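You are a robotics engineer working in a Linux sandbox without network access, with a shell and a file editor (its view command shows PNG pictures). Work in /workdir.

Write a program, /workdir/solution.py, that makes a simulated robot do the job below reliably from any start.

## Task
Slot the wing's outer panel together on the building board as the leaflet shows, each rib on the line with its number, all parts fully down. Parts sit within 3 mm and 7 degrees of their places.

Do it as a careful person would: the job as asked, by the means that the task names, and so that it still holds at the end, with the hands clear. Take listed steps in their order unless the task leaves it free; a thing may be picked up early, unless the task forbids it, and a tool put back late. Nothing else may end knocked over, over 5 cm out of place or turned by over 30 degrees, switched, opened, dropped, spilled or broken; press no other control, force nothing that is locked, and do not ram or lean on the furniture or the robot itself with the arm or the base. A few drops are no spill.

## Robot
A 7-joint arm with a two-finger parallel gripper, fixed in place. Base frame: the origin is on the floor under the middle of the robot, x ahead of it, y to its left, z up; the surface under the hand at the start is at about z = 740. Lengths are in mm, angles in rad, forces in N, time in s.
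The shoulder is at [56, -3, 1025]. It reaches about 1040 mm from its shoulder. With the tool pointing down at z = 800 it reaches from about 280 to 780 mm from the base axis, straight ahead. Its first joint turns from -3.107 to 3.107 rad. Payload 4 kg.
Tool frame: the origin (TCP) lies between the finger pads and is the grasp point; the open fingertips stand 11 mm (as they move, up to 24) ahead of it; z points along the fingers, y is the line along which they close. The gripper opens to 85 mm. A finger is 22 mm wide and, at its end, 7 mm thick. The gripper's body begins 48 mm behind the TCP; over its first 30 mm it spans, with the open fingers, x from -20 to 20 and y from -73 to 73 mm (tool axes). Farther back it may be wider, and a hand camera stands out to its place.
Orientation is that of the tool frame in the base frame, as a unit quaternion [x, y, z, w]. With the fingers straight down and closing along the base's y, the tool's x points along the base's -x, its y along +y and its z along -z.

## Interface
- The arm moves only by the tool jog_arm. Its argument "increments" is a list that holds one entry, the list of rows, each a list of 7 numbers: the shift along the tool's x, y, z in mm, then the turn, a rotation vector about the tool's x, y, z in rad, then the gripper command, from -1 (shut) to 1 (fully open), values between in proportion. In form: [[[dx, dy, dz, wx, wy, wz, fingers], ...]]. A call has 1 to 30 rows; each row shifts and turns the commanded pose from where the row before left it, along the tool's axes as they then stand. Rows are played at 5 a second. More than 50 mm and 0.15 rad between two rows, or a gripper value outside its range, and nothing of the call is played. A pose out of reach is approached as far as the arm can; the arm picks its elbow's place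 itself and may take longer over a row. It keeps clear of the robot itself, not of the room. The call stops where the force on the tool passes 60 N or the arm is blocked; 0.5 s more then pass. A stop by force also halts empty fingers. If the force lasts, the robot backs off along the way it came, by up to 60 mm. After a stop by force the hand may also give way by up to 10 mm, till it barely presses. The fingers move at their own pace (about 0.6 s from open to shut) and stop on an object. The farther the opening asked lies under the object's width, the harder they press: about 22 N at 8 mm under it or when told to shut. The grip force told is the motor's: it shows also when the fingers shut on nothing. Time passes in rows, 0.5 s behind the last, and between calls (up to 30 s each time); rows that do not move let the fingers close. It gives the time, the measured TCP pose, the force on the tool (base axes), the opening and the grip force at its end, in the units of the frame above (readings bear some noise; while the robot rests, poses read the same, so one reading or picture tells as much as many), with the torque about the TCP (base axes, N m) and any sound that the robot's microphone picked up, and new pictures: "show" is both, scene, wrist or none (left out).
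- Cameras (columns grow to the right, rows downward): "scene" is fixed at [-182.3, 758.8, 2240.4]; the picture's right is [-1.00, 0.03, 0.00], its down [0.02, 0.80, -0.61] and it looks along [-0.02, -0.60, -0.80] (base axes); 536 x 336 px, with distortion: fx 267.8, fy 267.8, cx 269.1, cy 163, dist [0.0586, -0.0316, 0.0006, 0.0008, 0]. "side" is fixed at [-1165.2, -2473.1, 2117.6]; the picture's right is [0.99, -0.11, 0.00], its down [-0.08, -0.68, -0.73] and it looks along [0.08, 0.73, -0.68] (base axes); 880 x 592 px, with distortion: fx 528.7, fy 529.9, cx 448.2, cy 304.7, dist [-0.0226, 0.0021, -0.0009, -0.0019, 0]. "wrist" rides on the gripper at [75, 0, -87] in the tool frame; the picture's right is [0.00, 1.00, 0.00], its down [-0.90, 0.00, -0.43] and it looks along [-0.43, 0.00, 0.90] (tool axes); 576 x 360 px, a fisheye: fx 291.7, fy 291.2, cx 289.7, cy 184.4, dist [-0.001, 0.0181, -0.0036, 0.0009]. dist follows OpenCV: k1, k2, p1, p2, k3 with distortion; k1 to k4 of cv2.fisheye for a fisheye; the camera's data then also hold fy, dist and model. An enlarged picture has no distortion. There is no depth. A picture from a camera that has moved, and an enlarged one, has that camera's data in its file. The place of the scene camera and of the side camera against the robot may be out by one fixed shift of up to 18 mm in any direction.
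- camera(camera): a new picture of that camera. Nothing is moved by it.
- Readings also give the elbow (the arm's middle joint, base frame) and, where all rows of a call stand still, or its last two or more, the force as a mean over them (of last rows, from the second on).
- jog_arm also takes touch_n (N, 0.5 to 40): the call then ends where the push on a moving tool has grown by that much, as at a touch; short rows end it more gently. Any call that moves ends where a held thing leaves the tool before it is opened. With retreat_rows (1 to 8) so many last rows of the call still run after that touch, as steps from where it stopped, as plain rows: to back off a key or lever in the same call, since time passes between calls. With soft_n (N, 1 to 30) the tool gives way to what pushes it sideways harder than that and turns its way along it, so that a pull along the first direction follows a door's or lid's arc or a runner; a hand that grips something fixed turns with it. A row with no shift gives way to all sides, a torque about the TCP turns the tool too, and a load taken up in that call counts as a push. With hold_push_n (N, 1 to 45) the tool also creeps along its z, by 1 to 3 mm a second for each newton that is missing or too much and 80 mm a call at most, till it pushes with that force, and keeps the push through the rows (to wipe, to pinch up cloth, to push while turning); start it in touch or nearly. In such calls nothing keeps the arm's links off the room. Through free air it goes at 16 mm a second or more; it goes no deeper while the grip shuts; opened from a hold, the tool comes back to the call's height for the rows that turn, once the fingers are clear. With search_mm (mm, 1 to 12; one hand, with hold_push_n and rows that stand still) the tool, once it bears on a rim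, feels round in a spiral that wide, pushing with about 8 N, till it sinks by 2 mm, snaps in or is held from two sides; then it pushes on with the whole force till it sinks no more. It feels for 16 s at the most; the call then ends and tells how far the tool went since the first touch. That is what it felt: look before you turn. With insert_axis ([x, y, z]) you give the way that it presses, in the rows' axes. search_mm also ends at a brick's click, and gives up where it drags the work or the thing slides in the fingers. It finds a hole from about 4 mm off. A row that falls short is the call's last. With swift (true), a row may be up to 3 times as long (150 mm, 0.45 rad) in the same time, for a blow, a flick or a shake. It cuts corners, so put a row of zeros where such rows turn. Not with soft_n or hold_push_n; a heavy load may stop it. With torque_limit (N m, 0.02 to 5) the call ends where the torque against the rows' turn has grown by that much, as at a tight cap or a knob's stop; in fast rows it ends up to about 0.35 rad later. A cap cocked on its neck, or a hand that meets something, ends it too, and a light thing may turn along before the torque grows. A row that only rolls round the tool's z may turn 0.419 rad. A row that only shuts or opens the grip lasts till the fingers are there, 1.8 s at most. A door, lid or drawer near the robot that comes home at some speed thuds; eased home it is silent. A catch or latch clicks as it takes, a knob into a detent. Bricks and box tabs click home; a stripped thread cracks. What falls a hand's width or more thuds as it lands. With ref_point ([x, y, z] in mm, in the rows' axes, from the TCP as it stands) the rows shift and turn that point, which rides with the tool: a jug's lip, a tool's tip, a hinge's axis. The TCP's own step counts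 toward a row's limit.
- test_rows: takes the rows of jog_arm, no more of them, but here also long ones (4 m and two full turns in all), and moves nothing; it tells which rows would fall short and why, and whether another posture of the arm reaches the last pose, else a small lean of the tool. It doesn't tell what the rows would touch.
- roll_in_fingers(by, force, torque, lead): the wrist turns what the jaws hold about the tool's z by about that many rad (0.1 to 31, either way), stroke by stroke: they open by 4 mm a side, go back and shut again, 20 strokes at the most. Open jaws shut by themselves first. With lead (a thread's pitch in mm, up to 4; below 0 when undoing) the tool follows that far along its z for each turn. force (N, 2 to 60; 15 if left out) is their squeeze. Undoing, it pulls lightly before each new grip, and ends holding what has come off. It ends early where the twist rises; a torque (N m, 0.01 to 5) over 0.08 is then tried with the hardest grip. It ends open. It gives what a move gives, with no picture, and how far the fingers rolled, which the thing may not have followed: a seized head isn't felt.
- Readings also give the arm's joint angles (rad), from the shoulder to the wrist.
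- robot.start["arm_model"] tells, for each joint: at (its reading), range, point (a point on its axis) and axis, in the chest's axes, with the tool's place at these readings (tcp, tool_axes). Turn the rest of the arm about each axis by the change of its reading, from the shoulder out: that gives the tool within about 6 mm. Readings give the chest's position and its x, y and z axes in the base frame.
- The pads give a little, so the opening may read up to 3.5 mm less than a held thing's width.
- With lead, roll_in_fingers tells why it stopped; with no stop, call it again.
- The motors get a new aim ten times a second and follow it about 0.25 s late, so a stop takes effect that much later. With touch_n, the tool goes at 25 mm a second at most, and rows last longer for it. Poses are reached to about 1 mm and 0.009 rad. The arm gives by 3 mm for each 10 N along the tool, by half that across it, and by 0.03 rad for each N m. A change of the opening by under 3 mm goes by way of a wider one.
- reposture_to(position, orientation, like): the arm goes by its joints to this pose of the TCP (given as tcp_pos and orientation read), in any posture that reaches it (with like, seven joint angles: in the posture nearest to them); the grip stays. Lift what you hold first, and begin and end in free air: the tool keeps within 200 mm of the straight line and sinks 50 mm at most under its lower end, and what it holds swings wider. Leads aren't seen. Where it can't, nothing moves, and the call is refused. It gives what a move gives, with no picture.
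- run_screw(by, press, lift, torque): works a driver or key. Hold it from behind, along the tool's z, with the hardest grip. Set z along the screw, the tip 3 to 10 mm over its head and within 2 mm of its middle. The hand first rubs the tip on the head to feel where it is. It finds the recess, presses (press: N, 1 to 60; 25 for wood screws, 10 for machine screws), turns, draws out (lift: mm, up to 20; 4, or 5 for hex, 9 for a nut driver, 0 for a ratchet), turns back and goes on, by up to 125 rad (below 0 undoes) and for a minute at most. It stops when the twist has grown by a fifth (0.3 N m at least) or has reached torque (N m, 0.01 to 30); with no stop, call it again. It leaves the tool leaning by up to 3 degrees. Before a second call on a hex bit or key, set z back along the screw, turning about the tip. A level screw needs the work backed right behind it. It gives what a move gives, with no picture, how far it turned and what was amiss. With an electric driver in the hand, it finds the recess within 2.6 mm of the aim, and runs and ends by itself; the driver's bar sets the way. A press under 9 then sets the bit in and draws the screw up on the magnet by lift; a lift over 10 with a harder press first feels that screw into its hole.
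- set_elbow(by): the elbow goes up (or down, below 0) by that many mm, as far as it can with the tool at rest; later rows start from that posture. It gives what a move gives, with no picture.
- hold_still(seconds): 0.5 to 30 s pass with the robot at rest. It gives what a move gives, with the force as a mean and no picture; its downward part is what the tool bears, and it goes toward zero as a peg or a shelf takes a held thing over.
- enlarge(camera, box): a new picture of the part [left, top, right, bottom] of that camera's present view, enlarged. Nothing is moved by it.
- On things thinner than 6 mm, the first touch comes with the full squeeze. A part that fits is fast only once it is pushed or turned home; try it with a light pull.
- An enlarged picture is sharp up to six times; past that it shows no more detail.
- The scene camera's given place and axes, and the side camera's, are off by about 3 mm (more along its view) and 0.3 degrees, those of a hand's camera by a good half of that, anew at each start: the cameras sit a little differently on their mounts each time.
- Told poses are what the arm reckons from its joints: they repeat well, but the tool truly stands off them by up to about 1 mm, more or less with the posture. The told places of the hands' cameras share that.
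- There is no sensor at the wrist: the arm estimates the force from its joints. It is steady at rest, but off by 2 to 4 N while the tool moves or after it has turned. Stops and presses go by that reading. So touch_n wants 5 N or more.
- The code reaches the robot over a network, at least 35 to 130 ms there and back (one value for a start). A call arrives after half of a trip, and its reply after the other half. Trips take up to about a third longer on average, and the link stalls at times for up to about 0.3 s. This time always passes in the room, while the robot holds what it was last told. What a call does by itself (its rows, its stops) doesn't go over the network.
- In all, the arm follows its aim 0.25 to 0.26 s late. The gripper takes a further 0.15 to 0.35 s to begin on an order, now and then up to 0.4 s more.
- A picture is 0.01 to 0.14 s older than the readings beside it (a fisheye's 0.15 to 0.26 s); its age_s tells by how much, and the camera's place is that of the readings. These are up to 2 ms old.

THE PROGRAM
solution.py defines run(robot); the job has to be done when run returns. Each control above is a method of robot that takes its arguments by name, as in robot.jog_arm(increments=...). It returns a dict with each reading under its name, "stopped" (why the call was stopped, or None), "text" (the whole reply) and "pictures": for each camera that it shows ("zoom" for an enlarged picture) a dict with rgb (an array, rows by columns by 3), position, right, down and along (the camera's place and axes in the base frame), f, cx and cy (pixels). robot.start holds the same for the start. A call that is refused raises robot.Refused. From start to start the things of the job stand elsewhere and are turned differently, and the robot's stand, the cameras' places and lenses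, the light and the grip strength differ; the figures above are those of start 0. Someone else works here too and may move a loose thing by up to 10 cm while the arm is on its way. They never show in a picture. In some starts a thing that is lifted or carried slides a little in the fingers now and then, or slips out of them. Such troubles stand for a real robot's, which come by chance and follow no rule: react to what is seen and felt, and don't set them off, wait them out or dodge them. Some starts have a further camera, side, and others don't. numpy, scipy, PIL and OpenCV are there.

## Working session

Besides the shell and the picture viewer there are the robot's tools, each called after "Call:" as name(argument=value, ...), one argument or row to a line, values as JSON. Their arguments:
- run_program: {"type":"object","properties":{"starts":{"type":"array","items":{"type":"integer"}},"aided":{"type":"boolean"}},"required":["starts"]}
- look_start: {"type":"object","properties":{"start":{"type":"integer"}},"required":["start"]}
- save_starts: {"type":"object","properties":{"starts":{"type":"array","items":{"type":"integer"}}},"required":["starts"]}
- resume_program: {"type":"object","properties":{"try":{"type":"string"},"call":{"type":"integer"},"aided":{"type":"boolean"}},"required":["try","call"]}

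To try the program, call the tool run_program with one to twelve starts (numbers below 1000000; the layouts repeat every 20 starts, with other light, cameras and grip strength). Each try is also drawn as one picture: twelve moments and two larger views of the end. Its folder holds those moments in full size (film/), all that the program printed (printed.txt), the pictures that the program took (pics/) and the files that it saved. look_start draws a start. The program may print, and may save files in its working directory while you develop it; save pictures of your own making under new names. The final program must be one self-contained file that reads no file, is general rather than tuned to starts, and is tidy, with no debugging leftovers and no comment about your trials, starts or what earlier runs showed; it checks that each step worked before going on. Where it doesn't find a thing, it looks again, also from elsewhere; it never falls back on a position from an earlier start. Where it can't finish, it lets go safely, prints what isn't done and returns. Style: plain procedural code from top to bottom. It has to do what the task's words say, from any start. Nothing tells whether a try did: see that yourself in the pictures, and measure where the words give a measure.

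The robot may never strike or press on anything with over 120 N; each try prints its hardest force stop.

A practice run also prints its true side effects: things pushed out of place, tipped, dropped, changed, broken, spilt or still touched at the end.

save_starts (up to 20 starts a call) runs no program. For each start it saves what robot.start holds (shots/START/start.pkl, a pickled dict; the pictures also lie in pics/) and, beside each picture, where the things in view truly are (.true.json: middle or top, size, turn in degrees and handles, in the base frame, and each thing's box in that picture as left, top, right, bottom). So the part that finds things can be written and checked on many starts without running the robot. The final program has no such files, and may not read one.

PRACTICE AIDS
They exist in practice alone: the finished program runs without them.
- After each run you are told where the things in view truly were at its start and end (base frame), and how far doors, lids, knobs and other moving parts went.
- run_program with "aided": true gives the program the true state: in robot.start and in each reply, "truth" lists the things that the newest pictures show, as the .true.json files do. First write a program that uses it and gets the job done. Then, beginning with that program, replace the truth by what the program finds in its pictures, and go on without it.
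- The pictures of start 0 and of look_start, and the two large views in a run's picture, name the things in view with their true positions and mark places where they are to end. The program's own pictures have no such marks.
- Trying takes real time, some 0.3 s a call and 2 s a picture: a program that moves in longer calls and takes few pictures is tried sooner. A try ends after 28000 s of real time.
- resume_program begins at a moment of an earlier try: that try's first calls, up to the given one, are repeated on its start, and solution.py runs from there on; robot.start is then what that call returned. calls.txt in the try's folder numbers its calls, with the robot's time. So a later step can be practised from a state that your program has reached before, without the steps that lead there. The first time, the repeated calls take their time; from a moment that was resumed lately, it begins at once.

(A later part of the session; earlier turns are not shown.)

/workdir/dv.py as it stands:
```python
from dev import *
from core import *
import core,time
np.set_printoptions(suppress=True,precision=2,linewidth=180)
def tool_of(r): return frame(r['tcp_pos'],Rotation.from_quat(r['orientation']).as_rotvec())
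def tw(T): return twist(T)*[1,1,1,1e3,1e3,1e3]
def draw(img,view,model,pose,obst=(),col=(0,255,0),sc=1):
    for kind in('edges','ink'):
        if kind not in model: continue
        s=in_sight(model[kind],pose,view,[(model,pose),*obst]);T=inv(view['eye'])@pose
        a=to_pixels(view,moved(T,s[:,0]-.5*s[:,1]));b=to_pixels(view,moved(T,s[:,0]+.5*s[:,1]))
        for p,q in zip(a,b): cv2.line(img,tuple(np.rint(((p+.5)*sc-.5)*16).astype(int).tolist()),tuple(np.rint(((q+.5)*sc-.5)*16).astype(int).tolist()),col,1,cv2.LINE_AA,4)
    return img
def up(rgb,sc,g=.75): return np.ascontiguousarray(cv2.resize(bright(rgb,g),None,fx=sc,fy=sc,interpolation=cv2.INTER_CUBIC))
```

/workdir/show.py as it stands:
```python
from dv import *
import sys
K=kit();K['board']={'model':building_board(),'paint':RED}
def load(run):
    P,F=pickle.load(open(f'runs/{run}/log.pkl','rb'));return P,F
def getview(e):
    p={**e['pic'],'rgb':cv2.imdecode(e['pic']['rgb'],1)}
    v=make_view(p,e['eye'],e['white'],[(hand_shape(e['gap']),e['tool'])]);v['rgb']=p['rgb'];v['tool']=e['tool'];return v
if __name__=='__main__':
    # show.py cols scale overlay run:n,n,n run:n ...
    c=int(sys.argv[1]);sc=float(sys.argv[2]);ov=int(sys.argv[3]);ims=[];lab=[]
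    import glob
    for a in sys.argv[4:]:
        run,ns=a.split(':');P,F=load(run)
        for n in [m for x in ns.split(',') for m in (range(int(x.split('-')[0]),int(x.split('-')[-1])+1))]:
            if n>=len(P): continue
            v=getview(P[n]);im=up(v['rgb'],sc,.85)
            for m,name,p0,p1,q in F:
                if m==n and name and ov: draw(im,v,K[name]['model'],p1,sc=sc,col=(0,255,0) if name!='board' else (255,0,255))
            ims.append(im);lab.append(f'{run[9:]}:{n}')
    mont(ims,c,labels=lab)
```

Call:
run_program(
  starts=[1,2,3,4,5,6,7,8,9,10,11,12],
  aided=true,
)

```text
start 1: the program ran to its end; ended at 677 s after 497 calls; force stops 0; side effects: none; picture: runs/010_start1/film.png
truly, at the start (base frame, mm): main spar middle [232.0, 386.0, 761.0], turned -43.0 degrees; thin spar cap middle [247.0, 402.0, 754.0], turned -43.0 degrees; leading edge middle [263.0, 419.0, 758.0], turned -43.0 degrees; rear spar middle [279.0, 436.0, 758.0], turned -43.0 degrees; trailing edge middle [298.0, 457.0, 757.0], turned -43.0 degrees; top spar middle [317.0, 476.0, 755.0], turned -43.0 degrees; wing rib middle [622.0, 384.0, 761.0], turned -53.0 degrees; wing rib middle [636.0, 359.0, 761.0], turned -53.0 degrees; wing rib middle [659.0, 342.0, 761.0], turned -53.0 degrees; wing rib middle [672.0, 316.0, 761.0], turned -53.0 degrees; wing rib middle [685.0, 291.0, 761.0], turned -53.0 degrees; wing rib middle [708.0, 274.0, 761.0], turned -53.0 degrees; wing rib middle [722.0, 249.0, 761.0], turned -53.0 degrees; wing rib middle [743.0, 230.0, 761.0], turned -53.0 degrees; wing rib middle [754.0, 203.0, 761.0], turned -53.0 degrees; wing rib middle [774.0, 183.0, 761.0], turned -53.0 degrees
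truly, at the end (base frame, mm): main spar middle [378.0, 554.0, 764.0], turned -45.0 degrees; thin spar cap middle [421.0, 597.0, 774.0], turned -45.0 degrees; leading edge middle [349.0, 523.0, 761.0], turned -43.0 degrees; rear spar middle [422.0, 598.0, 761.0], turned -45.0 degrees; trailing edge middle [309.0, 469.0, 757.0], turned -43.0 degrees; top spar middle [378.0, 553.0, 781.0], turned -45.0 degrees; wing rib middle [361.0, 622.0, 769.0], turned -45.0 degrees; wing rib middle [471.0, 506.0, 769.0], turned -45.0 degrees; wing rib middle [278.0, 709.0, 769.0], turned -45.0 degrees; wing rib middle [416.0, 564.0, 769.0], turned -45.0 degrees; wing rib middle [526.0, 448.0, 769.0], turned -45.0 degrees; wing rib middle [334.0, 651.0, 769.0], turned -45.0 degrees; wing rib middle [444.0, 535.0, 769.0], turned -45.0 degrees; wing rib middle [306.0, 680.0, 769.0], turned -45.0 degrees; wing rib middle [499.0, 477.0, 769.0], turned -45.0 degrees; wing rib middle [389.0, 593.0, 769.0], turned -45.0 degrees

start 2: the program ran to its end; ended at 831 s after 636 calls; force stops 0; side effects: none; picture: runs/010_start2/film.png
truly, at the start (base frame, mm): main spar middle [289.0, 195.0, 761.0], turned -91.0 degrees; thin spar cap middle [311.0, 195.0, 754.0], turned -91.0 degrees; leading edge middle [334.0, 195.0, 758.0], turned -91.0 degrees; rear spar middle [358.0, 194.0, 758.0], turned -91.0 degrees; trailing edge middle [386.0, 193.0, 757.0], turned -91.0 degrees; top spar middle [413.0, 193.0, 755.0], turned -91.0 degrees; wing rib middle [507.0, -104.0, 761.0], turned -80.0 degrees; wing rib middle [507.0, -133.0, 761.0], turned -80.0 degrees; wing rib middle [520.0, -159.0, 761.0], turned -80.0 degrees; wing rib middle [519.0, -187.0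, 761.0], turned -80.0 degrees; wing rib middle [519.0, -216.0, 761.0], turned -80.0 degrees; wing rib middle [531.0, -242.0, 761.0], turned -80.0 degrees; wing rib middle [532.0, -270.0, 761.0], turned -80.0 degrees; wing rib middle [542.0, -297.0, 761.0], turned -80.0 degrees; wing rib middle [539.0, -326.0, 761.0], turned -80.0 degrees; wing rib middle [548.0, -353.0, 761.0], turned -80.0 degrees
truly, at the end (base frame, mm): main spar middle [509.0, 174.0, 764.0], turned -90.0 degrees; thin spar cap middle [571.0, 174.0, 774.0], turned -90.0 degrees; leading edge middle [466.0, 174.0, 761.0], turned -88.0 degrees; rear spar middle [571.0, 174.0, 761.0], turned -90.0 degrees; trailing edge middle [628.0, 176.0, 760.0], turned -95.0 degrees; top spar middle [509.0, 174.0, 781.0], turned -90.0 degrees; wing rib middle [546.0, 234.0, 769.0], turned -90.0 degrees; wing rib middle [542.0, 74.0, 769.0], turned -90.0 degrees; wing rib middle [549.0, 354.0, 769.0], turned -90.0 degrees; wing rib middle [543.0, 154.0, 769.0], turned -90.0 degrees; wing rib middle [540.0, -6.0, 770.0], turned -90.0 degrees; wing rib middle [547.0, 274.0, 769.0], turned -90.0 degrees; wing rib middle [542.0, 114.0, 769.0], turned -90.0 degrees; wing rib middle [548.0, 314.0, 769.0], turned -90.0 degrees; wing rib middle [541.0, 34.0, 769.0], turned -90.0 degrees; wing rib middle [545.0, 194.0, 769.0], turned -90.0 degrees

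start 3: the program ran to its end; ended at 935 s after 735 calls; force stops 0; side effects: none; picture: runs/010_start3/film.png
truly, at the start (base frame, mm): main spar middle [43.0, 438.0, 761.0], turned -43.0 degrees; thin spar cap middle [58.0, 454.0, 754.0], turned -43.0 degrees; leading edge middle [74.0, 471.0, 758.0], turned -43.0 degrees; rear spar middle [90.0, 489.0, 758.0], turned -43.0 degrees; trailing edge middle [109.0, 509.0, 757.0], turned -43.0 degrees; top spar middle [127.0, 529.0, 755.0], turned -43.0 degrees; wing rib middle [405.0, 455.0, 761.0], turned -55.0 degrees; wing rib middle [418.0, 429.0, 761.0], turned -55.0 degrees; wing rib middle [440.0, 411.0, 761.0], turned -55.0 degrees; wing rib middle [452.0, 385.0, 761.0], turned -55.0 degrees; wing rib middle [464.0, 359.0, 761.0], turned -55.0 degrees; wing rib middle [486.0, 341.0, 761.0], turned -55.0 degrees; wing rib middle [499.0, 315.0, 761.0], turned -55.0 degrees; wing rib middle [520.0, 296.0, 761.0], turned -55.0 degrees; wing rib middle [529.0, 268.0, 761.0], turned -55.0 degrees; wing rib middle [549.0, 248.0, 761.0], turned -55.0 degrees
truly, at the end (base frame, mm): main spar middle [202.0, 589.0, 764.0], turned -45.0 degrees; thin spar cap middle [246.0, 633.0, 774.0], turned -45.0 degrees; leading edge middle [171.0, 559.0, 761.0], turned -43.0 degrees; rear spar middle [245.0, 633.0, 761.0], turned -45.0 degrees; trailing edge middle [285.0, 674.0, 760.0], turned -50.0 degrees; top spar middle [203.0, 589.0, 781.0], turned -45.0 degrees; wing rib middle [185.0, 658.0, 769.0], turned -45.0 degrees; wing rib middle [296.0, 542.0, 769.0], turned -45.0 degrees; wing rib middle [103.0, 745.0, 769.0], turned -45.0 degrees; wing rib middle [240.0, 600.0, 769.0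], turned -45.0 degrees; wing rib middle [351.0, 483.0, 769.0], turned -45.0 degrees; wing rib middle [158.0, 687.0, 769.0], turned -45.0 degrees; wing rib middle [268.0, 571.0, 769.0], turned -45.0 degrees; wing rib middle [130.0, 716.0, 769.0], turned -45.0 degrees; wing rib middle [325.0, 511.0, 772.0], turned -134.0 degrees; wing rib middle [213.0, 629.0, 769.0], turned -45.0 degrees

start 4: the program ran to its end; ended at 592 s after 414 calls; force stops 0; side effects: none; picture: runs/010_start4/film.png
truly, at the start (base frame, mm): main spar middle [169.0, 326.0, 761.0], turned -45.0 degrees; thin spar cap middle [185.0, 341.0, 754.0], turned -45.0 degrees; leading edge middle [201.0, 357.0, 758.0], turned -45.0 degrees; rear spar middle [218.0, 375.0, 758.0], turned -45.0 degrees; trailing edge middle [237.0, 394.0, 757.0], turned -45.0 degrees; top spar middle [257.0, 414.0, 755.0], turned -45.0 degrees; wing rib middle [511.0, 299.0, 761.0], turned -43.0 degrees; wing rib middle [528.0, 277.0, 761.0], turned -43.0 degrees; wing rib middle [554.0, 263.0, 761.0], turned -43.0 degrees; wing rib middle [571.0, 240.0, 761.0], turned -43.0 degrees; wing rib middle [589.0, 218.0, 761.0], turned -43.0 degrees; wing rib middle [614.0, 205.0, 761.0], turned -43.0 degrees; wing rib middle [632.0, 183.0, 761.0], turned -43.0 degrees; wing rib middle [656.0, 168.0, 761.0], turned -43.0 degrees; wing rib middle [672.0, 143.0, 761.0], turned -43.0 degrees; wing rib middle [695.0, 127.0, 761.0], turned -43.0 degrees
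truly, at the end (base frame, mm): main spar middle [308.0, 483.0, 764.0], turned -45.0 degrees; thin spar cap middle [352.0, 527.0, 774.0], turned -45.0 degrees; leading edge middle [278.0, 453.0, 761.0], turned -43.0 degrees; rear spar middle [351.0, 527.0, 761.0], turned -45.0 degrees; trailing edge middle [391.0, 567.0, 760.0], turned -50.0 degrees; top spar middle [308.0, 483.0, 781.0], turned -45.0 degrees; wing rib middle [291.0, 552.0, 769.0], turned -45.0 degrees; wing rib middle [401.0, 435.0, 769.0], turned -45.0 degrees; wing rib middle [208.0, 639.0, 769.0], turned -45.0 degrees; wing rib middle [346.0, 494.0, 769.0], turned -45.0 degrees; wing rib middle [456.0, 378.0, 769.0], turned -45.0 degrees; wing rib middle [264.0, 581.0, 769.0], turned -45.0 degrees; wing rib middle [374.0, 464.0, 769.0], turned -45.0 degrees; wing rib middle [236.0, 610.0, 769.0], turned -45.0 degrees; wing rib middle [429.0, 407.0, 769.0], turned -45.0 degrees; wing rib middle [319.0, 523.0, 769.0], turned -45.0 degrees

start 5: the program ran to its end; ended at 634 s after 464 calls; force stops 0; side effects: none; picture: runs/010_start5/film.png
truly, at the start (base frame, mm): main spar middle [112.0, 435.0, 761.0], turned -45.0 degrees; thin spar cap middle [128.0, 450.0, 754.0], turned -45.0 degrees; leading edge middle [144.0, 466.0, 758.0], turned -45.0 degrees; rear spar middle [161.0, 483.0, 758.0], turned -45.0 degrees; trailing edge middle [181.0, 503.0, 757.0], turned -45.0 degrees; top spar middle [200.0, 522.0, 755.0], turned -45.0 degrees; wing rib middle [500.0, 458.0, 761.0], turned -59.0 degrees; wing rib middle [511.0, 431.0, 761.0], turned -59.0 degrees; wing rib middle [532.0, 411.0, 761.0], turned -59.0 degrees; wing rib middle [542.0, 385.0, 761.0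], turned -59.0 degrees; wing rib middle [552.0, 358.0, 761.0], turned -59.0 degrees; wing rib middle [574.0, 338.0, 761.0], turned -59.0 degrees; wing rib middle [584.0, 312.0, 761.0], turned -59.0 degrees; wing rib middle [603.0, 291.0, 761.0], turned -59.0 degrees; wing rib middle [611.0, 263.0, 761.0], turned -59.0 degrees; wing rib middle [630.0, 241.0, 761.0], turned -59.0 degrees
truly, at the end (base frame, mm): main spar middle [272.0, 589.0, 764.0], turned -45.0 degrees; thin spar cap middle [316.0, 633.0, 774.0], turned -45.0 degrees; leading edge middle [243.0, 558.0, 761.0], turned -43.0 degrees; rear spar middle [316.0, 632.0, 761.0], turned -45.0 degrees; trailing edge middle [356.0, 672.0, 760.0], turned -50.0 degrees; top spar middle [272.0, 589.0, 781.0], turned -45.0 degrees; wing rib middle [256.0, 657.0, 769.0], turned -45.0 degrees; wing rib middle [366.0, 541.0, 769.0], turned -45.0 degrees; wing rib middle [174.0, 744.0, 769.0], turned -45.0 degrees; wing rib middle [311.0, 599.0, 769.0], turned -45.0 degrees; wing rib middle [421.0, 482.0, 769.0], turned -45.0 degrees; wing rib middle [228.0, 686.0, 769.0], turned -45.0 degrees; wing rib middle [338.0, 570.0, 769.0], turned -45.0 degrees; wing rib middle [201.0, 715.0, 769.0], turned -45.0 degrees; wing rib middle [393.0, 511.0, 769.0], turned -45.0 degrees; wing rib middle [284.0, 628.0, 769.0], turned -45.0 degrees

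start 6: the program ran to its end; ended at 776 s after 591 calls; force stops 0; side effects: none; picture: runs/010_start6/film.png
truly, at the start (base frame, mm): main spar middle [77.0, 412.0, 761.0], turned -44.0 degrees; thin spar cap middle [92.0, 428.0, 754.0], turned -44.0 degrees; leading edge middle [108.0, 444.0, 758.0], turned -44.0 degrees; rear spar middle [125.0, 462.0, 758.0], turned -44.0 degrees; trailing edge middle [144.0, 482.0, 757.0], turned -44.0 degrees; top spar middle [163.0, 501.0, 755.0], turned -44.0 degrees; wing rib middle [459.0, 427.0, 761.0], turned -49.0 degrees; wing rib middle [474.0, 403.0, 761.0], turned -49.0 degrees; wing rib middle [498.0, 387.0, 761.0], turned -49.0 degrees; wing rib middle [512.0, 362.0, 761.0], turned -49.0 degrees; wing rib middle [527.0, 338.0, 761.0], turned -49.0 degrees; wing rib middle [551.0, 321.0, 761.0], turned -49.0 degrees; wing rib middle [566.0, 297.0, 761.0], turned -49.0 degrees; wing rib middle [588.0, 280.0, 761.0], turned -49.0 degrees; wing rib middle [601.0, 253.0, 761.0], turned -49.0 degrees; wing rib middle [622.0, 235.0, 761.0], turned -49.0 degrees
truly, at the end (base frame, mm): main spar middle [237.0, 554.0, 764.0], turned -45.0 degrees; thin spar cap middle [281.0, 597.0, 774.0], turned -45.0 degrees; leading edge middle [207.0, 524.0, 761.0], turned -43.0 degrees; rear spar middle [280.0, 598.0, 761.0], turned -45.0 degrees; trailing edge middle [325.0, 644.0, 764.0], turned -50.0 degrees; top spar middle [237.0, 554.0, 781.0], turned -45.0 degrees; wing rib middle [220.0, 622.0, 769.0], turned -45.0 degrees; wing rib middle [330.0, 506.0, 769.0], turned -45.0 degrees; wing rib middle [138.0, 709.0, 769.0], turned -45.0 degrees; wing rib middle [275.0, 564.0, 769.0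], turned -45.0 degrees; wing rib middle [386.0, 448.0, 769.0], turned -45.0 degrees; wing rib middle [193.0, 651.0, 769.0], turned -45.0 degrees; wing rib middle [303.0, 535.0, 769.0], turned -45.0 degrees; wing rib middle [165.0, 680.0, 769.0], turned -45.0 degrees; wing rib middle [358.0, 477.0, 769.0], turned -45.0 degrees; wing rib middle [248.0, 593.0, 769.0], turned -45.0 degrees

start 7: the program ran to its end; ended at 771 s after 598 calls; force stops 0; side effects: none; picture: runs/010_start7/film.png
truly, at the start (base frame, mm): main spar middle [228.0, 405.0, 761.0], turned -46.0 degrees; thin spar cap middle [243.0, 420.0, 754.0], turned -46.0 degrees; leading edge middle [260.0, 436.0, 758.0], turned -46.0 degrees; rear spar middle [277.0, 453.0, 758.0], turned -46.0 degrees; trailing edge middle [297.0, 473.0, 757.0], turned -46.0 degrees; top spar middle [316.0, 492.0, 755.0], turned -46.0 degrees; wing rib middle [570.0, 409.0, 761.0], turned -39.0 degrees; wing rib middle [589.0, 388.0, 761.0], turned -39.0 degrees; wing rib middle [616.0, 377.0, 761.0], turned -39.0 degrees; wing rib middle [634.0, 355.0, 761.0], turned -39.0 degrees; wing rib middle [653.0, 334.0, 761.0], turned -39.0 degrees; wing rib middle [680.0, 322.0, 761.0], turned -39.0 degrees; wing rib middle [699.0, 301.0, 761.0], turned -39.0 degrees; wing rib middle [724.0, 288.0, 761.0], turned -39.0 degrees; wing rib middle [741.0, 264.0, 761.0], turned -39.0 degrees; wing rib middle [766.0, 250.0, 761.0], turned -39.0 degrees
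truly, at the end (base frame, mm): main spar middle [378.0, 554.0, 764.0], turned -45.0 degrees; thin spar cap middle [423.0, 599.0, 774.0], turned -45.0 degrees; leading edge middle [346.0, 523.0, 762.0], turned -43.0 degrees; rear spar middle [422.0, 598.0, 761.0], turned -45.0 degrees; trailing edge middle [308.0, 484.0, 757.0], turned -45.0 degrees; top spar middle [379.0, 555.0, 781.0], turned -45.0 degrees; wing rib middle [362.0, 623.0, 769.0], turned -45.0 degrees; wing rib middle [472.0, 506.0, 769.0], turned -45.0 degrees; wing rib middle [280.0, 710.0, 769.0], turned -45.0 degrees; wing rib middle [417.0, 565.0, 769.0], turned -45.0 degrees; wing rib middle [527.0, 448.0, 769.0], turned -45.0 degrees; wing rib middle [335.0, 652.0, 769.0], turned -45.0 degrees; wing rib middle [445.0, 535.0, 769.0], turned -45.0 degrees; wing rib middle [307.0, 681.0, 769.0], turned -45.0 degrees; wing rib middle [500.0, 477.0, 769.0], turned -45.0 degrees; wing rib middle [390.0, 594.0, 769.0], turned -45.0 degrees

start 8: the program ran to its end; ended at 934 s after 735 calls; force stops 0; side effects: none; picture: runs/010_start8/film.png
truly, at the start (base frame, mm): main spar middle [253.0, 454.0, 761.0], turned -44.0 degrees; thin spar cap middle [269.0, 470.0, 754.0], turned -44.0 degrees; leading edge middle [285.0, 486.0, 758.0], turned -44.0 degrees; rear spar middle [302.0, 503.0, 758.0], turned -44.0 degrees; trailing edge middle [321.0, 523.0, 757.0], turned -44.0 degrees; top spar middle [340.0, 543.0, 755.0], turned -44.0 degrees; wing rib middle [609.0, 445.0, 761.0], turned -53.0 degrees; wing rib middle [622.0, 419.0, 761.0], turned -53.0 degrees; wing rib middle [645.0, 402.0, 761.0], turned -53.0 degrees; wing rib middle [658.0, 376.0, 761.0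], turned -53.0 degrees; wing rib middle [671.0, 351.0, 761.0], turned -53.0 degrees; wing rib middle [694.0, 333.0, 761.0], turned -53.0 degrees; wing rib middle [707.0, 308.0, 761.0], turned -53.0 degrees; wing rib middle [728.0, 289.0, 761.0], turned -53.0 degrees; wing rib middle [739.0, 262.0, 761.0], turned -53.0 degrees; wing rib middle [759.0, 242.0, 761.0], turned -53.0 degrees
truly, at the end (base frame, mm): main spar middle [378.0, 624.0, 764.0], turned -45.0 degrees; thin spar cap middle [422.0, 667.0, 774.0], turned -45.0 degrees; leading edge middle [347.0, 595.0, 761.0], turned -43.0 degrees; rear spar middle [422.0, 668.0, 761.0], turned -45.0 degrees; trailing edge middle [463.0, 708.0, 760.0], turned -50.0 degrees; top spar middle [378.0, 624.0, 781.0], turned -45.0 degrees; wing rib middle [362.0, 692.0, 769.0], turned -45.0 degrees; wing rib middle [472.0, 576.0, 769.0], turned -45.0 degrees; wing rib middle [279.0, 780.0, 769.0], turned -45.0 degrees; wing rib middle [417.0, 634.0, 769.0], turned -45.0 degrees; wing rib middle [527.0, 518.0, 769.0], turned -45.0 degrees; wing rib middle [334.0, 721.0, 769.0], turned -45.0 degrees; wing rib middle [444.0, 605.0, 769.0], turned -45.0 degrees; wing rib middle [307.0, 750.0, 769.0], turned -45.0 degrees; wing rib middle [499.0, 547.0, 769.0], turned -45.0 degrees; wing rib middle [389.0, 663.0, 769.0], turned -45.0 degrees

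start 9: the program ran to its end; ended at 967 s after 738 calls; force stops 0; side effects: wp rib1 on the floor; picture: runs/010_start9/film.png
truly, at the start (base frame, mm): main spar middle [159.0, 407.0, 761.0], turned -45.0 degrees; thin spar cap middle [175.0, 422.0, 754.0], turned -45.0 degrees; leading edge middle [191.0, 438.0, 758.0], turned -45.0 degrees; rear spar middle [208.0, 455.0, 758.0], turned -45.0 degrees; trailing edge middle [228.0, 475.0, 757.0], turned -45.0 degrees; top spar middle [247.0, 494.0, 755.0], turned -45.0 degrees; wing rib middle [545.0, 392.0, 761.0], turned -42.0 degrees; wing rib middle [563.0, 370.0, 761.0], turned -42.0 degrees; wing rib middle [589.0, 357.0, 761.0], turned -42.0 degrees; wing rib middle [606.0, 334.0, 761.0], turned -42.0 degrees; wing rib middle [624.0, 313.0, 761.0], turned -42.0 degrees; wing rib middle [650.0, 300.0, 761.0], turned -42.0 degrees; wing rib middle [668.0, 278.0, 761.0], turned -42.0 degrees; wing rib middle [693.0, 263.0, 761.0], turned -42.0 degrees; wing rib middle [708.0, 239.0, 761.0], turned -42.0 degrees; wing rib middle [732.0, 223.0, 761.0], turned -42.0 degrees
truly, at the end (base frame, mm): main spar middle [333.0, 524.0, 764.0], turned -53.0 degrees; thin spar cap middle [350.0, 596.0, 777.0], turned -43.0 degrees; leading edge middle [200.0, 448.0, 758.0], turned -45.0 degrees; rear spar middle [382.0, 561.0, 761.0], turned -52.0 degrees; trailing edge middle [236.0, 484.0, 757.0], turned -45.0 degrees; top spar middle [306.0, 553.0, 783.0], turned -43.0 degrees; wing rib middle [341.0, 599.0, 770.0], turned -142.0 degrees; wing rib middle [564.0, 370.0, 761.0], turned -42.0 degrees; wing rib middle [-234.0, 780.0, 1.0], turned 23.0 degrees; wing rib middle [373.0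, 528.0, 770.0], turned -54.0 degrees; wing rib middle [469.0, 441.0, 782.0], turned -45.0 degrees; wing rib middle [328.0, 668.0, 767.0], turned 38.0 degrees; wing rib middle [679.0, 263.0, 768.0], turned -42.0 degrees; wing rib middle [326.0, 745.0, 757.0], turned -135.0 degrees; wing rib middle [450.0, 460.0, 782.0], turned -44.0 degrees; wing rib middle [349.0, 561.0, 770.0], turned -53.0 degrees

start 10: the program ran to its end; ended at 720 s after 550 calls; force stops 0; side effects: none; picture: runs/010_start10/film.png
truly, at the start (base frame, mm): main spar middle [113.0, 436.0, 761.0], turned -43.0 degrees; thin spar cap middle [129.0, 452.0, 754.0], turned -43.0 degrees; leading edge middle [144.0, 469.0, 758.0], turned -43.0 degrees; rear spar middle [161.0, 486.0, 758.0], turned -43.0 degrees; trailing edge middle [180.0, 507.0, 757.0], turned -43.0 degrees; top spar middle [198.0, 526.0, 755.0], turned -43.0 degrees; wing rib middle [485.0, 468.0, 761.0], turned -50.0 degrees; wing rib middle [499.0, 443.0, 761.0], turned -50.0 degrees; wing rib middle [523.0, 427.0, 761.0], turned -50.0 degrees; wing rib middle [537.0, 402.0, 761.0], turned -50.0 degrees; wing rib middle [551.0, 377.0, 761.0], turned -50.0 degrees; wing rib middle [575.0, 361.0, 761.0], turned -50.0 degrees; wing rib middle [590.0, 336.0, 761.0], turned -50.0 degrees; wing rib middle [612.0, 318.0, 761.0], turned -50.0 degrees; wing rib middle [624.0, 292.0, 761.0], turned -50.0 degrees; wing rib middle [645.0, 273.0, 761.0], turned -50.0 degrees
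truly, at the end (base frame, mm): main spar middle [272.0, 590.0, 764.0], turned -45.0 degrees; thin spar cap middle [317.0, 633.0, 774.0], turned -45.0 degrees; leading edge middle [243.0, 558.0, 761.0], turned -43.0 degrees; rear spar middle [316.0, 633.0, 761.0], turned -45.0 degrees; trailing edge middle [191.0, 520.0, 757.0], turned -43.0 degrees; top spar middle [273.0, 590.0, 781.0], turned -45.0 degrees; wing rib middle [256.0, 658.0, 769.0], turned -45.0 degrees; wing rib middle [366.0, 542.0, 769.0], turned -45.0 degrees; wing rib middle [174.0, 745.0, 769.0], turned -45.0 degrees; wing rib middle [311.0, 600.0, 769.0], turned -45.0 degrees; wing rib middle [420.0, 484.0, 769.0], turned -45.0 degrees; wing rib middle [228.0, 687.0, 769.0], turned -45.0 degrees; wing rib middle [338.0, 571.0, 769.0], turned -45.0 degrees; wing rib middle [201.0, 716.0, 769.0], turned -45.0 degrees; wing rib middle [393.0, 513.0, 769.0], turned -45.0 degrees; wing rib middle [283.0, 629.0, 769.0], turned -45.0 degrees

start 11: the program ran to its end; ended at 1060 s after 841 calls; force stops 0; side effects: none; picture: runs/010_start11/film.png
truly, at the start (base frame, mm): main spar middle [192.0, 422.0, 761.0], turned -44.0 degrees; thin spar cap middle [208.0, 438.0, 754.0], turned -44.0 degrees; leading edge middle [223.0, 454.0, 758.0], turned -44.0 degrees; rear spar middle [240.0, 472.0, 758.0], turned -44.0 degrees; trailing edge middle [259.0, 492.0, 757.0], turned -44.0 degrees; top spar middle [278.0, 512.0, 755.0], turned -44.0 degrees; wing rib middle [565.0, 406.0, 761.0], turned -43.0 degrees; wing rib middle [583.0, 383.0, 761.0], turned -43.0 degrees; wing rib middle [609.0, 370.0, 761.0], turned -43.0 degrees; wing rib middle [625.0, 347.0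, 761.0], turned -43.0 degrees; wing rib middle [643.0, 324.0, 761.0], turned -43.0 degrees; wing rib middle [668.0, 311.0, 761.0], turned -43.0 degrees; wing rib middle [686.0, 288.0, 761.0], turned -43.0 degrees; wing rib middle [710.0, 273.0, 761.0], turned -43.0 degrees; wing rib middle [725.0, 248.0, 761.0], turned -43.0 degrees; wing rib middle [748.0, 232.0, 761.0], turned -43.0 degrees
truly, at the end (base frame, mm): main spar middle [343.0, 589.0, 764.0], turned -45.0 degrees; thin spar cap middle [387.0, 633.0, 774.0], turned -45.0 degrees; leading edge middle [316.0, 569.0, 762.0], turned -48.0 degrees; rear spar middle [387.0, 633.0, 761.0], turned -45.0 degrees; trailing edge middle [271.0, 506.0, 757.0], turned -43.0 degrees; top spar middle [343.0, 590.0, 780.0], turned -45.0 degrees; wing rib middle [566.0, 399.0, 761.0], turned -42.0 degrees; wing rib middle [437.0, 541.0, 769.0], turned -45.0 degrees; wing rib middle [248.0, 743.0, 771.0], turned -133.0 degrees; wing rib middle [378.0, 602.0, 772.0], turned -10.0 degrees; wing rib middle [492.0, 483.0, 769.0], turned -45.0 degrees; wing rib middle [302.0, 684.0, 771.0], turned -134.0 degrees; wing rib middle [578.0, 452.0, 745.0], turned -35.0 degrees; wing rib middle [275.0, 713.0, 771.0], turned -134.0 degrees; wing rib middle [464.0, 512.0, 769.0], turned -45.0 degrees; wing rib middle [351.0, 631.0, 771.0], turned -6.0 degrees

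start 12: the program ran to its end; ended at 758 s after 557 calls; force stops 0; side effects: none; picture: runs/010_start12/film.png
truly, at the start (base frame, mm): main spar middle [288.0, 293.0, 761.0], turned -92.0 degrees; thin spar cap middle [310.0, 292.0, 754.0], turned -92.0 degrees; leading edge middle [333.0, 291.0, 758.0], turned -92.0 degrees; rear spar middle [357.0, 290.0, 758.0], turned -92.0 degrees; trailing edge middle [385.0, 288.0, 757.0], turned -92.0 degrees; top spar middle [412.0, 287.0, 755.0], turned -92.0 degrees; wing rib middle [494.0, 11.0, 761.0], turned -66.0 degrees; wing rib middle [501.0, -16.0, 761.0], turned -66.0 degrees; wing rib middle [519.0, -39.0, 761.0], turned -66.0 degrees; wing rib middle [525.0, -67.0, 761.0], turned -66.0 degrees; wing rib middle [532.0, -94.0, 761.0], turned -66.0 degrees; wing rib middle [551.0, -117.0, 761.0], turned -66.0 degrees; wing rib middle [558.0, -144.0, 761.0], turned -66.0 degrees; wing rib middle [574.0, -168.0, 761.0], turned -66.0 degrees; wing rib middle [578.0, -196.0, 761.0], turned -66.0 degrees; wing rib middle [593.0, -220.0, 761.0], turned -66.0 degrees
truly, at the end (base frame, mm): main spar middle [509.0, 275.0, 764.0], turned -90.0 degrees; thin spar cap middle [571.0, 275.0, 776.0], turned -90.0 degrees; leading edge middle [467.0, 274.0, 761.0], turned -88.0 degrees; rear spar middle [571.0, 274.0, 761.0], turned -90.0 degrees; trailing edge middle [628.0, 274.0, 760.0], turned -95.0 degrees; top spar middle [507.0, 274.0, 790.0], turned -91.0 degrees; wing rib middle [545.0, 334.0, 769.0], turned -90.0 degrees; wing rib middle [541.0, 174.0, 769.0], turned -90.0 degrees; wing rib middle [548.0, 455.0, 770.0], turned -90.0 degrees; wing rib middle [543.0, 254.0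, 769.0], turned -90.0 degrees; wing rib middle [522.0, 95.0, 779.0], turned -90.0 degrees; wing rib middle [546.0, 374.0, 769.0], turned -90.0 degrees; wing rib middle [542.0, 214.0, 769.0], turned -90.0 degrees; wing rib middle [547.0, 414.0, 769.0], turned -90.0 degrees; wing rib middle [540.0, 134.0, 769.0], turned -90.0 degrees; wing rib middle [544.0, 294.0, 769.0], turned -90.0 degrees
```

```bash
cd /workdir; grep -E "EVENT|TROUBLE|Error" runs/010_start*/notes.txt | cut -c10-260
```

```text
start1/notes.txt:[21] EVENT 243.0 stopped in row 4: the held thing left the tool; the commanded pose is now the measured one [300.7, 460.3, 792.0] 0.0 [0.9, 1.9, -0.1] {}
start1/notes.txt:[21] TROUBLE trailing edge lost in lift 243.0 [300.7, 460.3, 792.0] [300.16 459.42 752.43   0.    -0.    -0.75] "time: 243.0\ntcp_pos: [300.7, 460.3, 792.0]\norientation: [0.37, 0.929, 0.001, 0.0]\ncontact_force: [0.9, 1.9, -0.1]\ntor
start10/notes.txt:[21] EVENT 264.9 stopped in row 3: the held thing left the tool; the commanded pose is now the measured one [182.7, 510.2, 788.6] 0.0 [0.9, -2.6, 0.4] {}
start10/notes.txt:[21] TROUBLE trailing edge lost in lift 264.9 [182.7, 510.2, 788.6] [182.01 509.74 752.28  -0.     0.    -0.75] "time: 264.9\ntcp_pos: [182.7, 510.2, 788.6]\norientation: [0.367, 0.93, -0.002, 0.0]\ncontact_force: [0.9, -2.6, 0.4]\nt
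start11/notes.txt:[21] TROUBLE trailing edge lost in lift 256.2 [259.6, 493.4, 807.9] [259.19 492.81 751.1   -0.01   0.    -0.76] "time: 256.2\ntcp_pos: [259.6, 493.4, 807.9]\norientation: [0.373, 0.928, -0.003, 0.001]\ncontact_force: [0.3, 0.9, 0.1]\
start11/notes.txt:[34] EVENT 506.8 stopped in row 7: the held thing left the tool; the commanded pose is now the measured one [475.1, 515.2, 844.5] 0.0 [-0.5, 6.5, -0.9] {}
start11/notes.txt:[34] TROUBLE rib 4 lost in carry 506.8 [475.1, 515.2, 844.5] [538.81 380.08 745.52  -0.    -0.     0.82] "time: 506.8\ntcp_pos: [475.1, 515.2, 844.5]\norientation: [0.919, 0.394, -0.001, -0.005]\ncontact_force: [-0.5, 6.5, -0.9]\ntor
start11/notes.txt:[42] EVENT 648.5 stopped in row 14: the held thing left the tool; the commanded pose is now the measured one [404.0, 561.6, 828.4] 0.0 [2.1, 4.9, -1.9] {}
start11/notes.txt:[42] TROUBLE rib 7 lost in carry 648.5 [404.0, 561.6, 828.4] [668.58 258.3  745.37   0.01   0.     0.84] "time: 648.5\ntcp_pos: [404.0, 561.6, 828.4]\norientation: [0.925, 0.38, 0.001, 0.006]\ncontact_force: [2.1, 4.9, -1.9]\ntorque:
start6/notes.txt:[22] EVENT 254.8 stopped in row 1: the held thing left the tool; the commanded pose is now the measured one [319.8, 641.0, 788.5] 0.0 [-1.4, 2.2, -0.6] {}
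start7/notes.txt:[21] EVENT 268.2 stopped in row 4: the held thing left the tool; the commanded pose is now the measured one [301.5, 477.5, 794.9] 0.0 [-0.8, 1.9, -1.8] {}
start7/notes.txt:[21] TROUBLE trailing edge lost in lift 268.2 [301.5, 477.5, 794.9] [301.04 477.15 752.05  -0.     0.    -0.79] "time: 268.2\ntcp_pos: [301.5, 477.5, 794.9]\norientation: [0.382, 0.924, 0.001, 0.0]\ncontact_force: [-0.8, 1.9, -1.8]\nt
start9/notes.txt:[18] TROUBLE leading edge lost in lift 219.9 [193.5, 439.1, 810.0] [192.57 439.02 751.92  -0.     0.    -0.79] "time: 219.9\ntcp_pos: [193.5, 439.1, 810.0]\norientation: [0.384, 0.924, 0.0, 0.0]\ncontact_force: [0.0, 1.0, -1.1]\ntorqu
start9/notes.txt:[22] EVENT 283.9 stopped in row 4: the held thing left the tool; the commanded pose is now the measured one [229.9, 477.5, 793.3] 0.0 [0.1, 0.4, -0.6] {}
start9/notes.txt:[22] TROUBLE trailing edge lost in lift 283.9 [229.9, 477.5, 793.3] [230.12 476.44 752.    -0.     0.    -0.79] "time: 283.9\ntcp_pos: [229.9, 477.5, 793.3]\norientation: [0.384, 0.923, 0.001, -0.002]\ncontact_force: [0.1, 0.4, -0.6]\
start9/notes.txt:[47] TROUBLE rib 8 lost in lift 538.2 [558.9, 363.9, 809.0] [542.66 345.84 746.01  -0.    -0.     0.84] "time: 538.2\ntcp_pos: [558.9, 363.9, 809.0]\norientation: [0.914, 0.407, -0.002, 0.002]\ncontact_force: [0.5, 0.8, -4.3]\ntorque:
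```

```bash
cd /workdir && grep -h "lens" runs/010_start{1,2,3,4,5,6,7,8,9,10,11,12}/notes.txt; grep -v " down" runs/010_start1/notes.txt | head -38;  head -7 runs/010_start9/notes.txt
```

```text
[9] lens [ 0.12  0.01 -0.67 -0.61  1.68 -3.63 -0.82 -0.61  1.59  1.55 -0.09  0.94] 1.55
[9] lens [ 1.98 -2.64  4.39 -1.43 -0.58  2.91  0.83  1.81  0.61  0.41 -0.67 -3.79] 1.76
[9] lens [ 0.77  1.07 -4.23 -2.6   1.4   1.88  0.33 -0.1   1.21 -0.04  1.22 -6.36] 1.69
[9] lens [ 0.34  0.45  3.6   0.25 -0.84  2.84  0.3  -0.52  0.58 -0.65  0.07 -4.49] 1.44
[9] lens [ 1.98 -1.34  0.7  -1.    0.75  0.11  1.46  1.71  0.38 -0.5  -0.4  -5.24] 1.32
[9] lens [ 0.99 -0.01 -0.29  0.38 -1.36  3.33 -0.53  1.48  1.1   0.73 -0.51 -6.07] 1.11
[9] lens [ 1.48  1.66  0.91 -1.64  1.71 -0.42  2.1  -3.06  1.11  2.08  0.92 -2.21] 2.08
[9] lens [ 0.13  0.51 -1.09 -0.57 -4.82 -1.59 -3.98  1.83 -0.63 -2.87 -0.64 -0.3 ] 2.86
[9] lens [-0.95  1.81  4.34  0.5  -0.16  0.08 -0.31 -2.56  1.09 -0.09 -0.87 -1.53] 1.74
[9] lens [ 1.75  0.16  2.93 -1.06  1.61  2.97  3.08 -0.46  1.13  1.24 -0.09 -5.41] 2.18
[9] lens [ 0.87  0.47  0.93 -0.36 -0.65  3.41  1.73  0.9   0.43 -1.5   0.9  -5.89] 1.5
[9] lens [-0.46  0.07 -3.15 -0.77  3.92 -1.61  0.23  0.66  1.24  0.01  0.9  -4.45] 1.31
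[4] cal [-0.65 -1.21  1.05  2.66  0.15 -3.65] 0.84
[5] cal [-1.12 -1.2   0.88  2.25  0.26 -3.11] 0.83
[6] cal [-1.43 -0.29  0.86  2.72  1.5  -2.29] 0.78
[7] cal [-1.32 -0.09  0.88  2.1  -0.21 -3.02] 0.8
[8] cal [-1.09  0.13  0.8   2.25 -0.99 -2.91] 0.82
[9] cal [-0.8  -0.27  1.1   3.33 -0.06 -2.49] 0.77
[9] lens [ 0.12  0.01 -0.67 -0.61  1.68 -3.63 -0.82 -0.61  1.59  1.55 -0.09  0.94] 1.55
[10] locate None [232.29 387.06 752.52   0.    -0.    -0.76] 0.79 0.75
[11] locate None [669.75 262.69 746.4    0.    -0.     0.65] 0.6 0.55
[11] ribs 0.58 [ 5  9  2  7  3 10  6  1  8  4]
[12] see main spar [-0.7  -0.51 -0.   -3.26 -0.62  0.93] 0.64 0.67
[12] grasp [-0.02  1.18  0.14  5.28  5.85 -0.61] [-0.02  1.18  0.04  5.28  5.85 -0.61] 4.0 [-0.2, 2.6, -0.5]
[12] lifted 4.0 21.2 None
[12] carried 4.0 None
[13] held main spar [ 0.72 -0.04 -0.37  0.98  1.73 -0.33] 0.79
[13] site [ 0.24 -0.07  0.09  0.08 -0.09 -0.4 ] 0.89
[13] seated main spar 0.06
[14] check main spar [ -0.55   1.18  -2.25  36.54 -11.43   2.47] 0.57 108.2
[15] see rear spar [-0.94  0.54 -0.04  0.55 -0.8   0.54] 0.76 0.62
[15] grasp [ 0.39  0.66 -0.49 -2.76 -2.18  1.61] [ 0.31  1.01 -0.49  5.42 -3.27  1.61] 4.0 [-1.0, 3.1, 3.3]
[15] lifted 4.0 21.2 None
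[15] carried 4.0 None
[16] held rear spar [ 0.52  0.05  0.47 -0.4   1.83  1.52] 0.78
[16] site [ 0.26 -0.29  0.01  0.02 -0.1  -0.5 ] 0.88
[16] seated rear spar 0.25
[17] check rear spar [-0.07  0.54 -0.42 -0.77 -0.74  0.42] 0.46 169.8
[18] see leading edge [ -0.38   0.85   0.2  -10.01   0.02   0.46] 1.05 0.87
[18] grasp [ 0.07  0.49 -0.07  3.76 -3.3   3.4 ] [-0.74  1.38 -0.18  1.9  -2.57  3.4 ] 10.0 [0.3, 2.0, 1.9]
[18] lifted 10.0 24.7 None
[18] carried 10.0 None
[19] held leading edge [-0.01  0.1  -0.04 -0.46  4.03  2.83] 1.0
[19] site [ 0.19 -0.12  0.3   0.15 -0.11 -1.97] 0.84
[19] seated leading edge 4.13
[20] check leading edge [ 0.11  0.28  0.08 -8.89 -4.01  0.72] 0.83 229.4
[21] see trailing edge [-0.17  2.21 -0.1   0.5   0.06  0.13] 1.09 1.0
[21] grasp [-0.21  1.01 -0.13  3.49 -3.4   3.05] [ 0.66  2.53 -7.13 -9.52  1.77  3.06] 8.5 [-2.5, 1.6, 11.7]
[21] EVENT 243.0 stopped in row 4: the held thing left the tool; the commanded pose is now the measured one [300.7, 460.3, 792.0] 0.0 [0.9, 1.9, -0.1] {}
[21] lifted 0.0 20.8 stopped in row 4: the held thing left the tool; the commanded pose is now the measured one
[4] cal [-3.75 -1.28  4.44 -0.05 -1.62 -1.55] 0.85
[5] cal [ 0.67  0.89  4.39 -0.89 -0.94 -1.58] 0.85
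[6] cal [ 0.63 -1.14  5.41 -0.58 -1.4  -1.16] 0.8
[7] cal [ 0.83  0.74  4.13 -1.23 -1.39 -1.2 ] 0.82
[8] cal [ 3.19 -3.13  3.98  0.08 -0.97 -1.62] 0.87
[9] cal [ 1.25 -3.51  5.8   0.09 -0.37 -1.37] 0.79
[9] lens [-0.95  1.81  4.34  0.5  -0.16  0.08 -0.31 -2.56  1.09 -0.09 -0.87 -1.53] 1.74
```

```bash
cd /workdir && grep -E "^\[(16|19)\]  down" runs/010_start1/notes.txt | head -24; for s in 1 2 3 4 5 6 7 8 9 10 11 12; do echo -n "$s: "; grep seated runs/010_start$s/notes.txt | awk '{printf "%s ",$NF}'; echo; done; for s in 1 2 3 4 5 6 7 8 9 10 11 12; do grep -A1 "see trailing" runs/010_start$s/notes.txt | tail -1; done
```

```text
[16]  down 10.25 [ -0.13   1.84 -12.54  -3.39  -7.65   2.89] [-3.8, 5.0, 3.1]
[16]  down 7.85 [ -0.13   1.7  -10.65  -3.26   3.12   1.06] [0.1, 2.9, 3.0]
[16]  down 5.25 [ 0.1   1.62 -9.04 -2.49  4.97 -1.56] [-3.0, 2.7, 5.2]
[16]  down 7.65 [ -0.27   2.54 -11.64  -5.1    3.89   2.91] [-0.3, 4.0, 3.0]
[16]  down 6.45 [-0.26  1.27 -9.84 -1.41  2.36  0.28] [-3.6, 1.8, 2.7]
[16]  down 8.34 [  0.87   2.12 -11.54  -2.94  -1.34   2.9 ] [-3.6, 3.7, 1.5]
[16]  down 6.55 [ 0.24  1.48 -9.05 -1.42  2.36 -1.56] [-2.2, 1.5, 1.6]
[16]  down 2.35 [-0.17  1.77 -5.04 -0.34 -0.25 -3.42] [-3.0, 2.6, 3.8]
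[16]  down 0.45 [-0.17  0.91 -4.84  0.43  1.59 -3.42] [-5.0, 0.6, 7.0]
[16]  down 1.66 [-1.26  1.3  -6.05  0.73 -2.86 -7.88] [-3.2, -1.0, 4.7]
[16]  down 2.15 [-0.17  1.48 -6.04 -3.73 -3.17 -7.87] [-3.4, 2.1, 5.0]
[16]  down 4.84 [ 1.69  2.15 -8.54 -5.89  2.05 -6.01] [-4.1, 5.4, 2.4]
[16]  down 3.85 [-0.25  1.83 -7.44 -1.43  2.37 -7.87] [-3.6, 2.3, 4.3]
[16]  down 5.94 [  0.2    2.58 -10.24  -6.64   0.2   -1.55] [-3.2, 4.4, 3.9]
[16]  down 5.15 [-0.39  1.27 -7.74 -0.35 -0.25 -6.03] [-2.9, 2.2, 5.3]
[16]  down -2.45 [-0.88  2.13 -0.25 -1.41  2.36  1.05] [-3.0, 0.1, 3.9]
[19]  down 2.13 [-0.68  1.29 -5.53 -1.93  2.   -3.81] [-3.7, -0.1, 4.5]
[19]  down 4.64 [-0.29  1.9  -7.03 -1.93  2.   -3.81] [-1.7, 0.1, 2.5]
[19]  down 1.93 [-1.26  1.84 -6.32 -0.81 -0.6  -3.81] [-2.4, -1.6, 5.5]
[19]  down 5.13 [-0.26  2.5  -8.12 -2.67  0.14 -3.81] [-1.6, 2.2, 3.7]
[19]  down 2.93 [-0.52  0.87 -5.33  1.05 -1.33 -3.82] [-3.0, 0.7, 3.4]
[19]  down 3.93 [-0.57  2.25 -7.42 -0.8  -0.59 -1.95] [-1.8, 2.3, 4.1]
[19]  down 3.03 [ 0.56  2.18 -7.43 -3.77  2.73  0.66] [-0.7, 1.7, 6.7]
[19]  down 2.44 [-0.53  2.01 -5.53 -0.8  -0.59 -1.95] [-2.5, 0.8, 4.7]
1: 0.06 0.25 4.13 -3.48 0.03 -0.13 -0.79 0.48 -0.7 0.0 0.22 0.36 0.41 -0.26 -0.33 0.19 -0.48 -1.02 -0.77 
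2: 0.1 -0.6 0.69 -0.06 0.04 9.17 3.16 0.56 0.52 0.18 0.22 0.52 1.16 -0.57 18.9 0.07 -0.83 6.67 4.6 
3: 7.79 7.23 0.01 -0.13 0.18 0.34 0.03 -0.8 -0.28 -0.3 8.28 -1.13 7.38 -1.09 0.08 8.45 14.73 -0.73 -0.32 
4: -0.04 -0.76 -0.04 0.33 -0.24 -0.08 -0.52 0.43 -0.22 0.16 0.25 0.29 0.13 -0.3 -0.08 0.59 -0.17 -0.96 -0.53 
5: -0.95 0.2 0.17 0.02 0.5 0.05 -0.41 0.07 0.32 1.12 0.22 0.2 0.76 0.13 0.29 0.26 -0.43 -0.46 -0.63 
6: 0.35 0.09 -0.46 6.11 1.02 -0.18 -0.39 -0.57 -0.39 0.68 0.35 -0.02 0.22 0.14 -0.05 -0.11 0.21 -0.67 -0.05 
7: 8.4 8.64 9.3 -4.1 2.41 4.58 0.21 -0.25 -0.8 0.67 1.0 -0.41 0.3 0.26 0.11 0.35 -1.14 -0.33 -0.47 
8: 7.74 1.16 0.09 2.12 -0.22 -1.04 -0.58 -0.6 -0.24 0.44 1.11 8.42 10.22 -0.27 2.42 0.48 -0.72 1.84 0.97 
9: 1.37 7.53 26.78 -4.38 0.35 -0.06 -0.41 -0.25 17.98 0.09 0.23 -3.06 12.39 11.96 0.18 11.84 3.28 -0.72 1.32 
10: -0.14 6.02 0.5 -4.05 0.46 -0.36 -0.46 -0.5 -0.27 0.71 0.15 0.35 0.74 0.59 -0.16 0.26 -1.35 -0.42 -0.26 
11: 12.26 53.5 45.5 52.1 27.59 9.43 9.66 7.65 7.83 -0.29 2.27 0.17 7.66 -1.01 -2.14 6.52 0.6 
12: 0.69 0.02 -0.26 0.03 -0.21 0.25 -0.43 -0.22 -0.43 0.77 1.84 -0.09 -0.32 8.72 -0.08 0.36 -0.3 5.95 0.85 
[21] grasp [-0.21  1.01 -0.13  3.49 -3.4   3.05] [ 0.66  2.53 -7.13 -9.52  1.77  3.06] 8.5 [-2.5, 1.6, 11.7]
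[21] grasp [-0.35 -0.24 -0.19 -5.46  0.16  1.38] [-0.34  0.26 -0.29 -5.46  0.16  1.38] 21.9 [-1.4, 3.6, -3.6]
[21] grasp [ 0.1   1.2  -0.78  5.63  7.11  0.04] [0.15 1.7  0.12 5.63 7.11 0.04] 22.0 [-1.3, -0.3, 2.2]
[21] grasp [ 0.32 -0.29 -0.23  3.34 -2.36 -2.7 ] [ 0.25 -0.22 -0.33  3.34 -2.36 -2.7 ] 22.0 [-1.6, -1.2, 2.6]
[21] grasp [-0.08 -0.01  0.08 -1.28 -2.6   3.91] [-0.08 -0.01 -0.02 -1.28 -2.6   3.91] 22.1 [1.9, -0.2, 1.5]
[21] grasp [ 0.4   1.58 -0.39  1.49  1.76  1.9 ] [ 0.33  1.51 -0.19  2.6  -0.84  1.9 ] 22.0 [0.9, 2.7, 0.1]
[21] grasp [-0.    0.89 -1.21 -1.46 -0.03  3.13] [ 1.48 -0.33 -7.81 -1.46 -0.04 -7.64] 0.0 [-2.7, -4.3, 10.3]
[21] grasp [ 0.28 -0.07  0.1   3.52  0.77  1.51] [ 0.28 -0.08 -0.    0.91 -0.32  1.52] 22.0 [2.4, 0.4, -0.9]
[22] grasp [ 0.34 -0.06 -1.76 -0.63  1.06  1.3 ] [ 1.19 -0.08 -7.66 -3.56  4.44 -1.32] 0.0 [-3.1, -1.8, 8.9]
[21] grasp [-0.41  1.15 -1.08 -4.66 -0.37 -2.96] [ 1.46  2.41 -8.08 -2.07  0.75 -2.96] 0.0 [0.4, -3.3, 10.7]
[21] grasp [-0.09 -0.08 -2.26  1.95 -2.92 -0.41] [ 0.94  1.39 -9.27 -5.47  0.06 -0.41] 0.0 [0.2, 0.6, 9.2]
[21] grasp [ 0.   -0.25 -0.41 -2.76 -1.42 -1.9 ] [ 0.   -0.25 -0.41 -2.76 -1.42 -1.9 ] 22.1 [0.5, 2.6, 0.4]
```

```bash
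cd /workdir && python3 show.py 3 1 0 010_start1:21,22 010_start4:22 010_start11:35,43 010_start6:23
```

```text
(no output)
```

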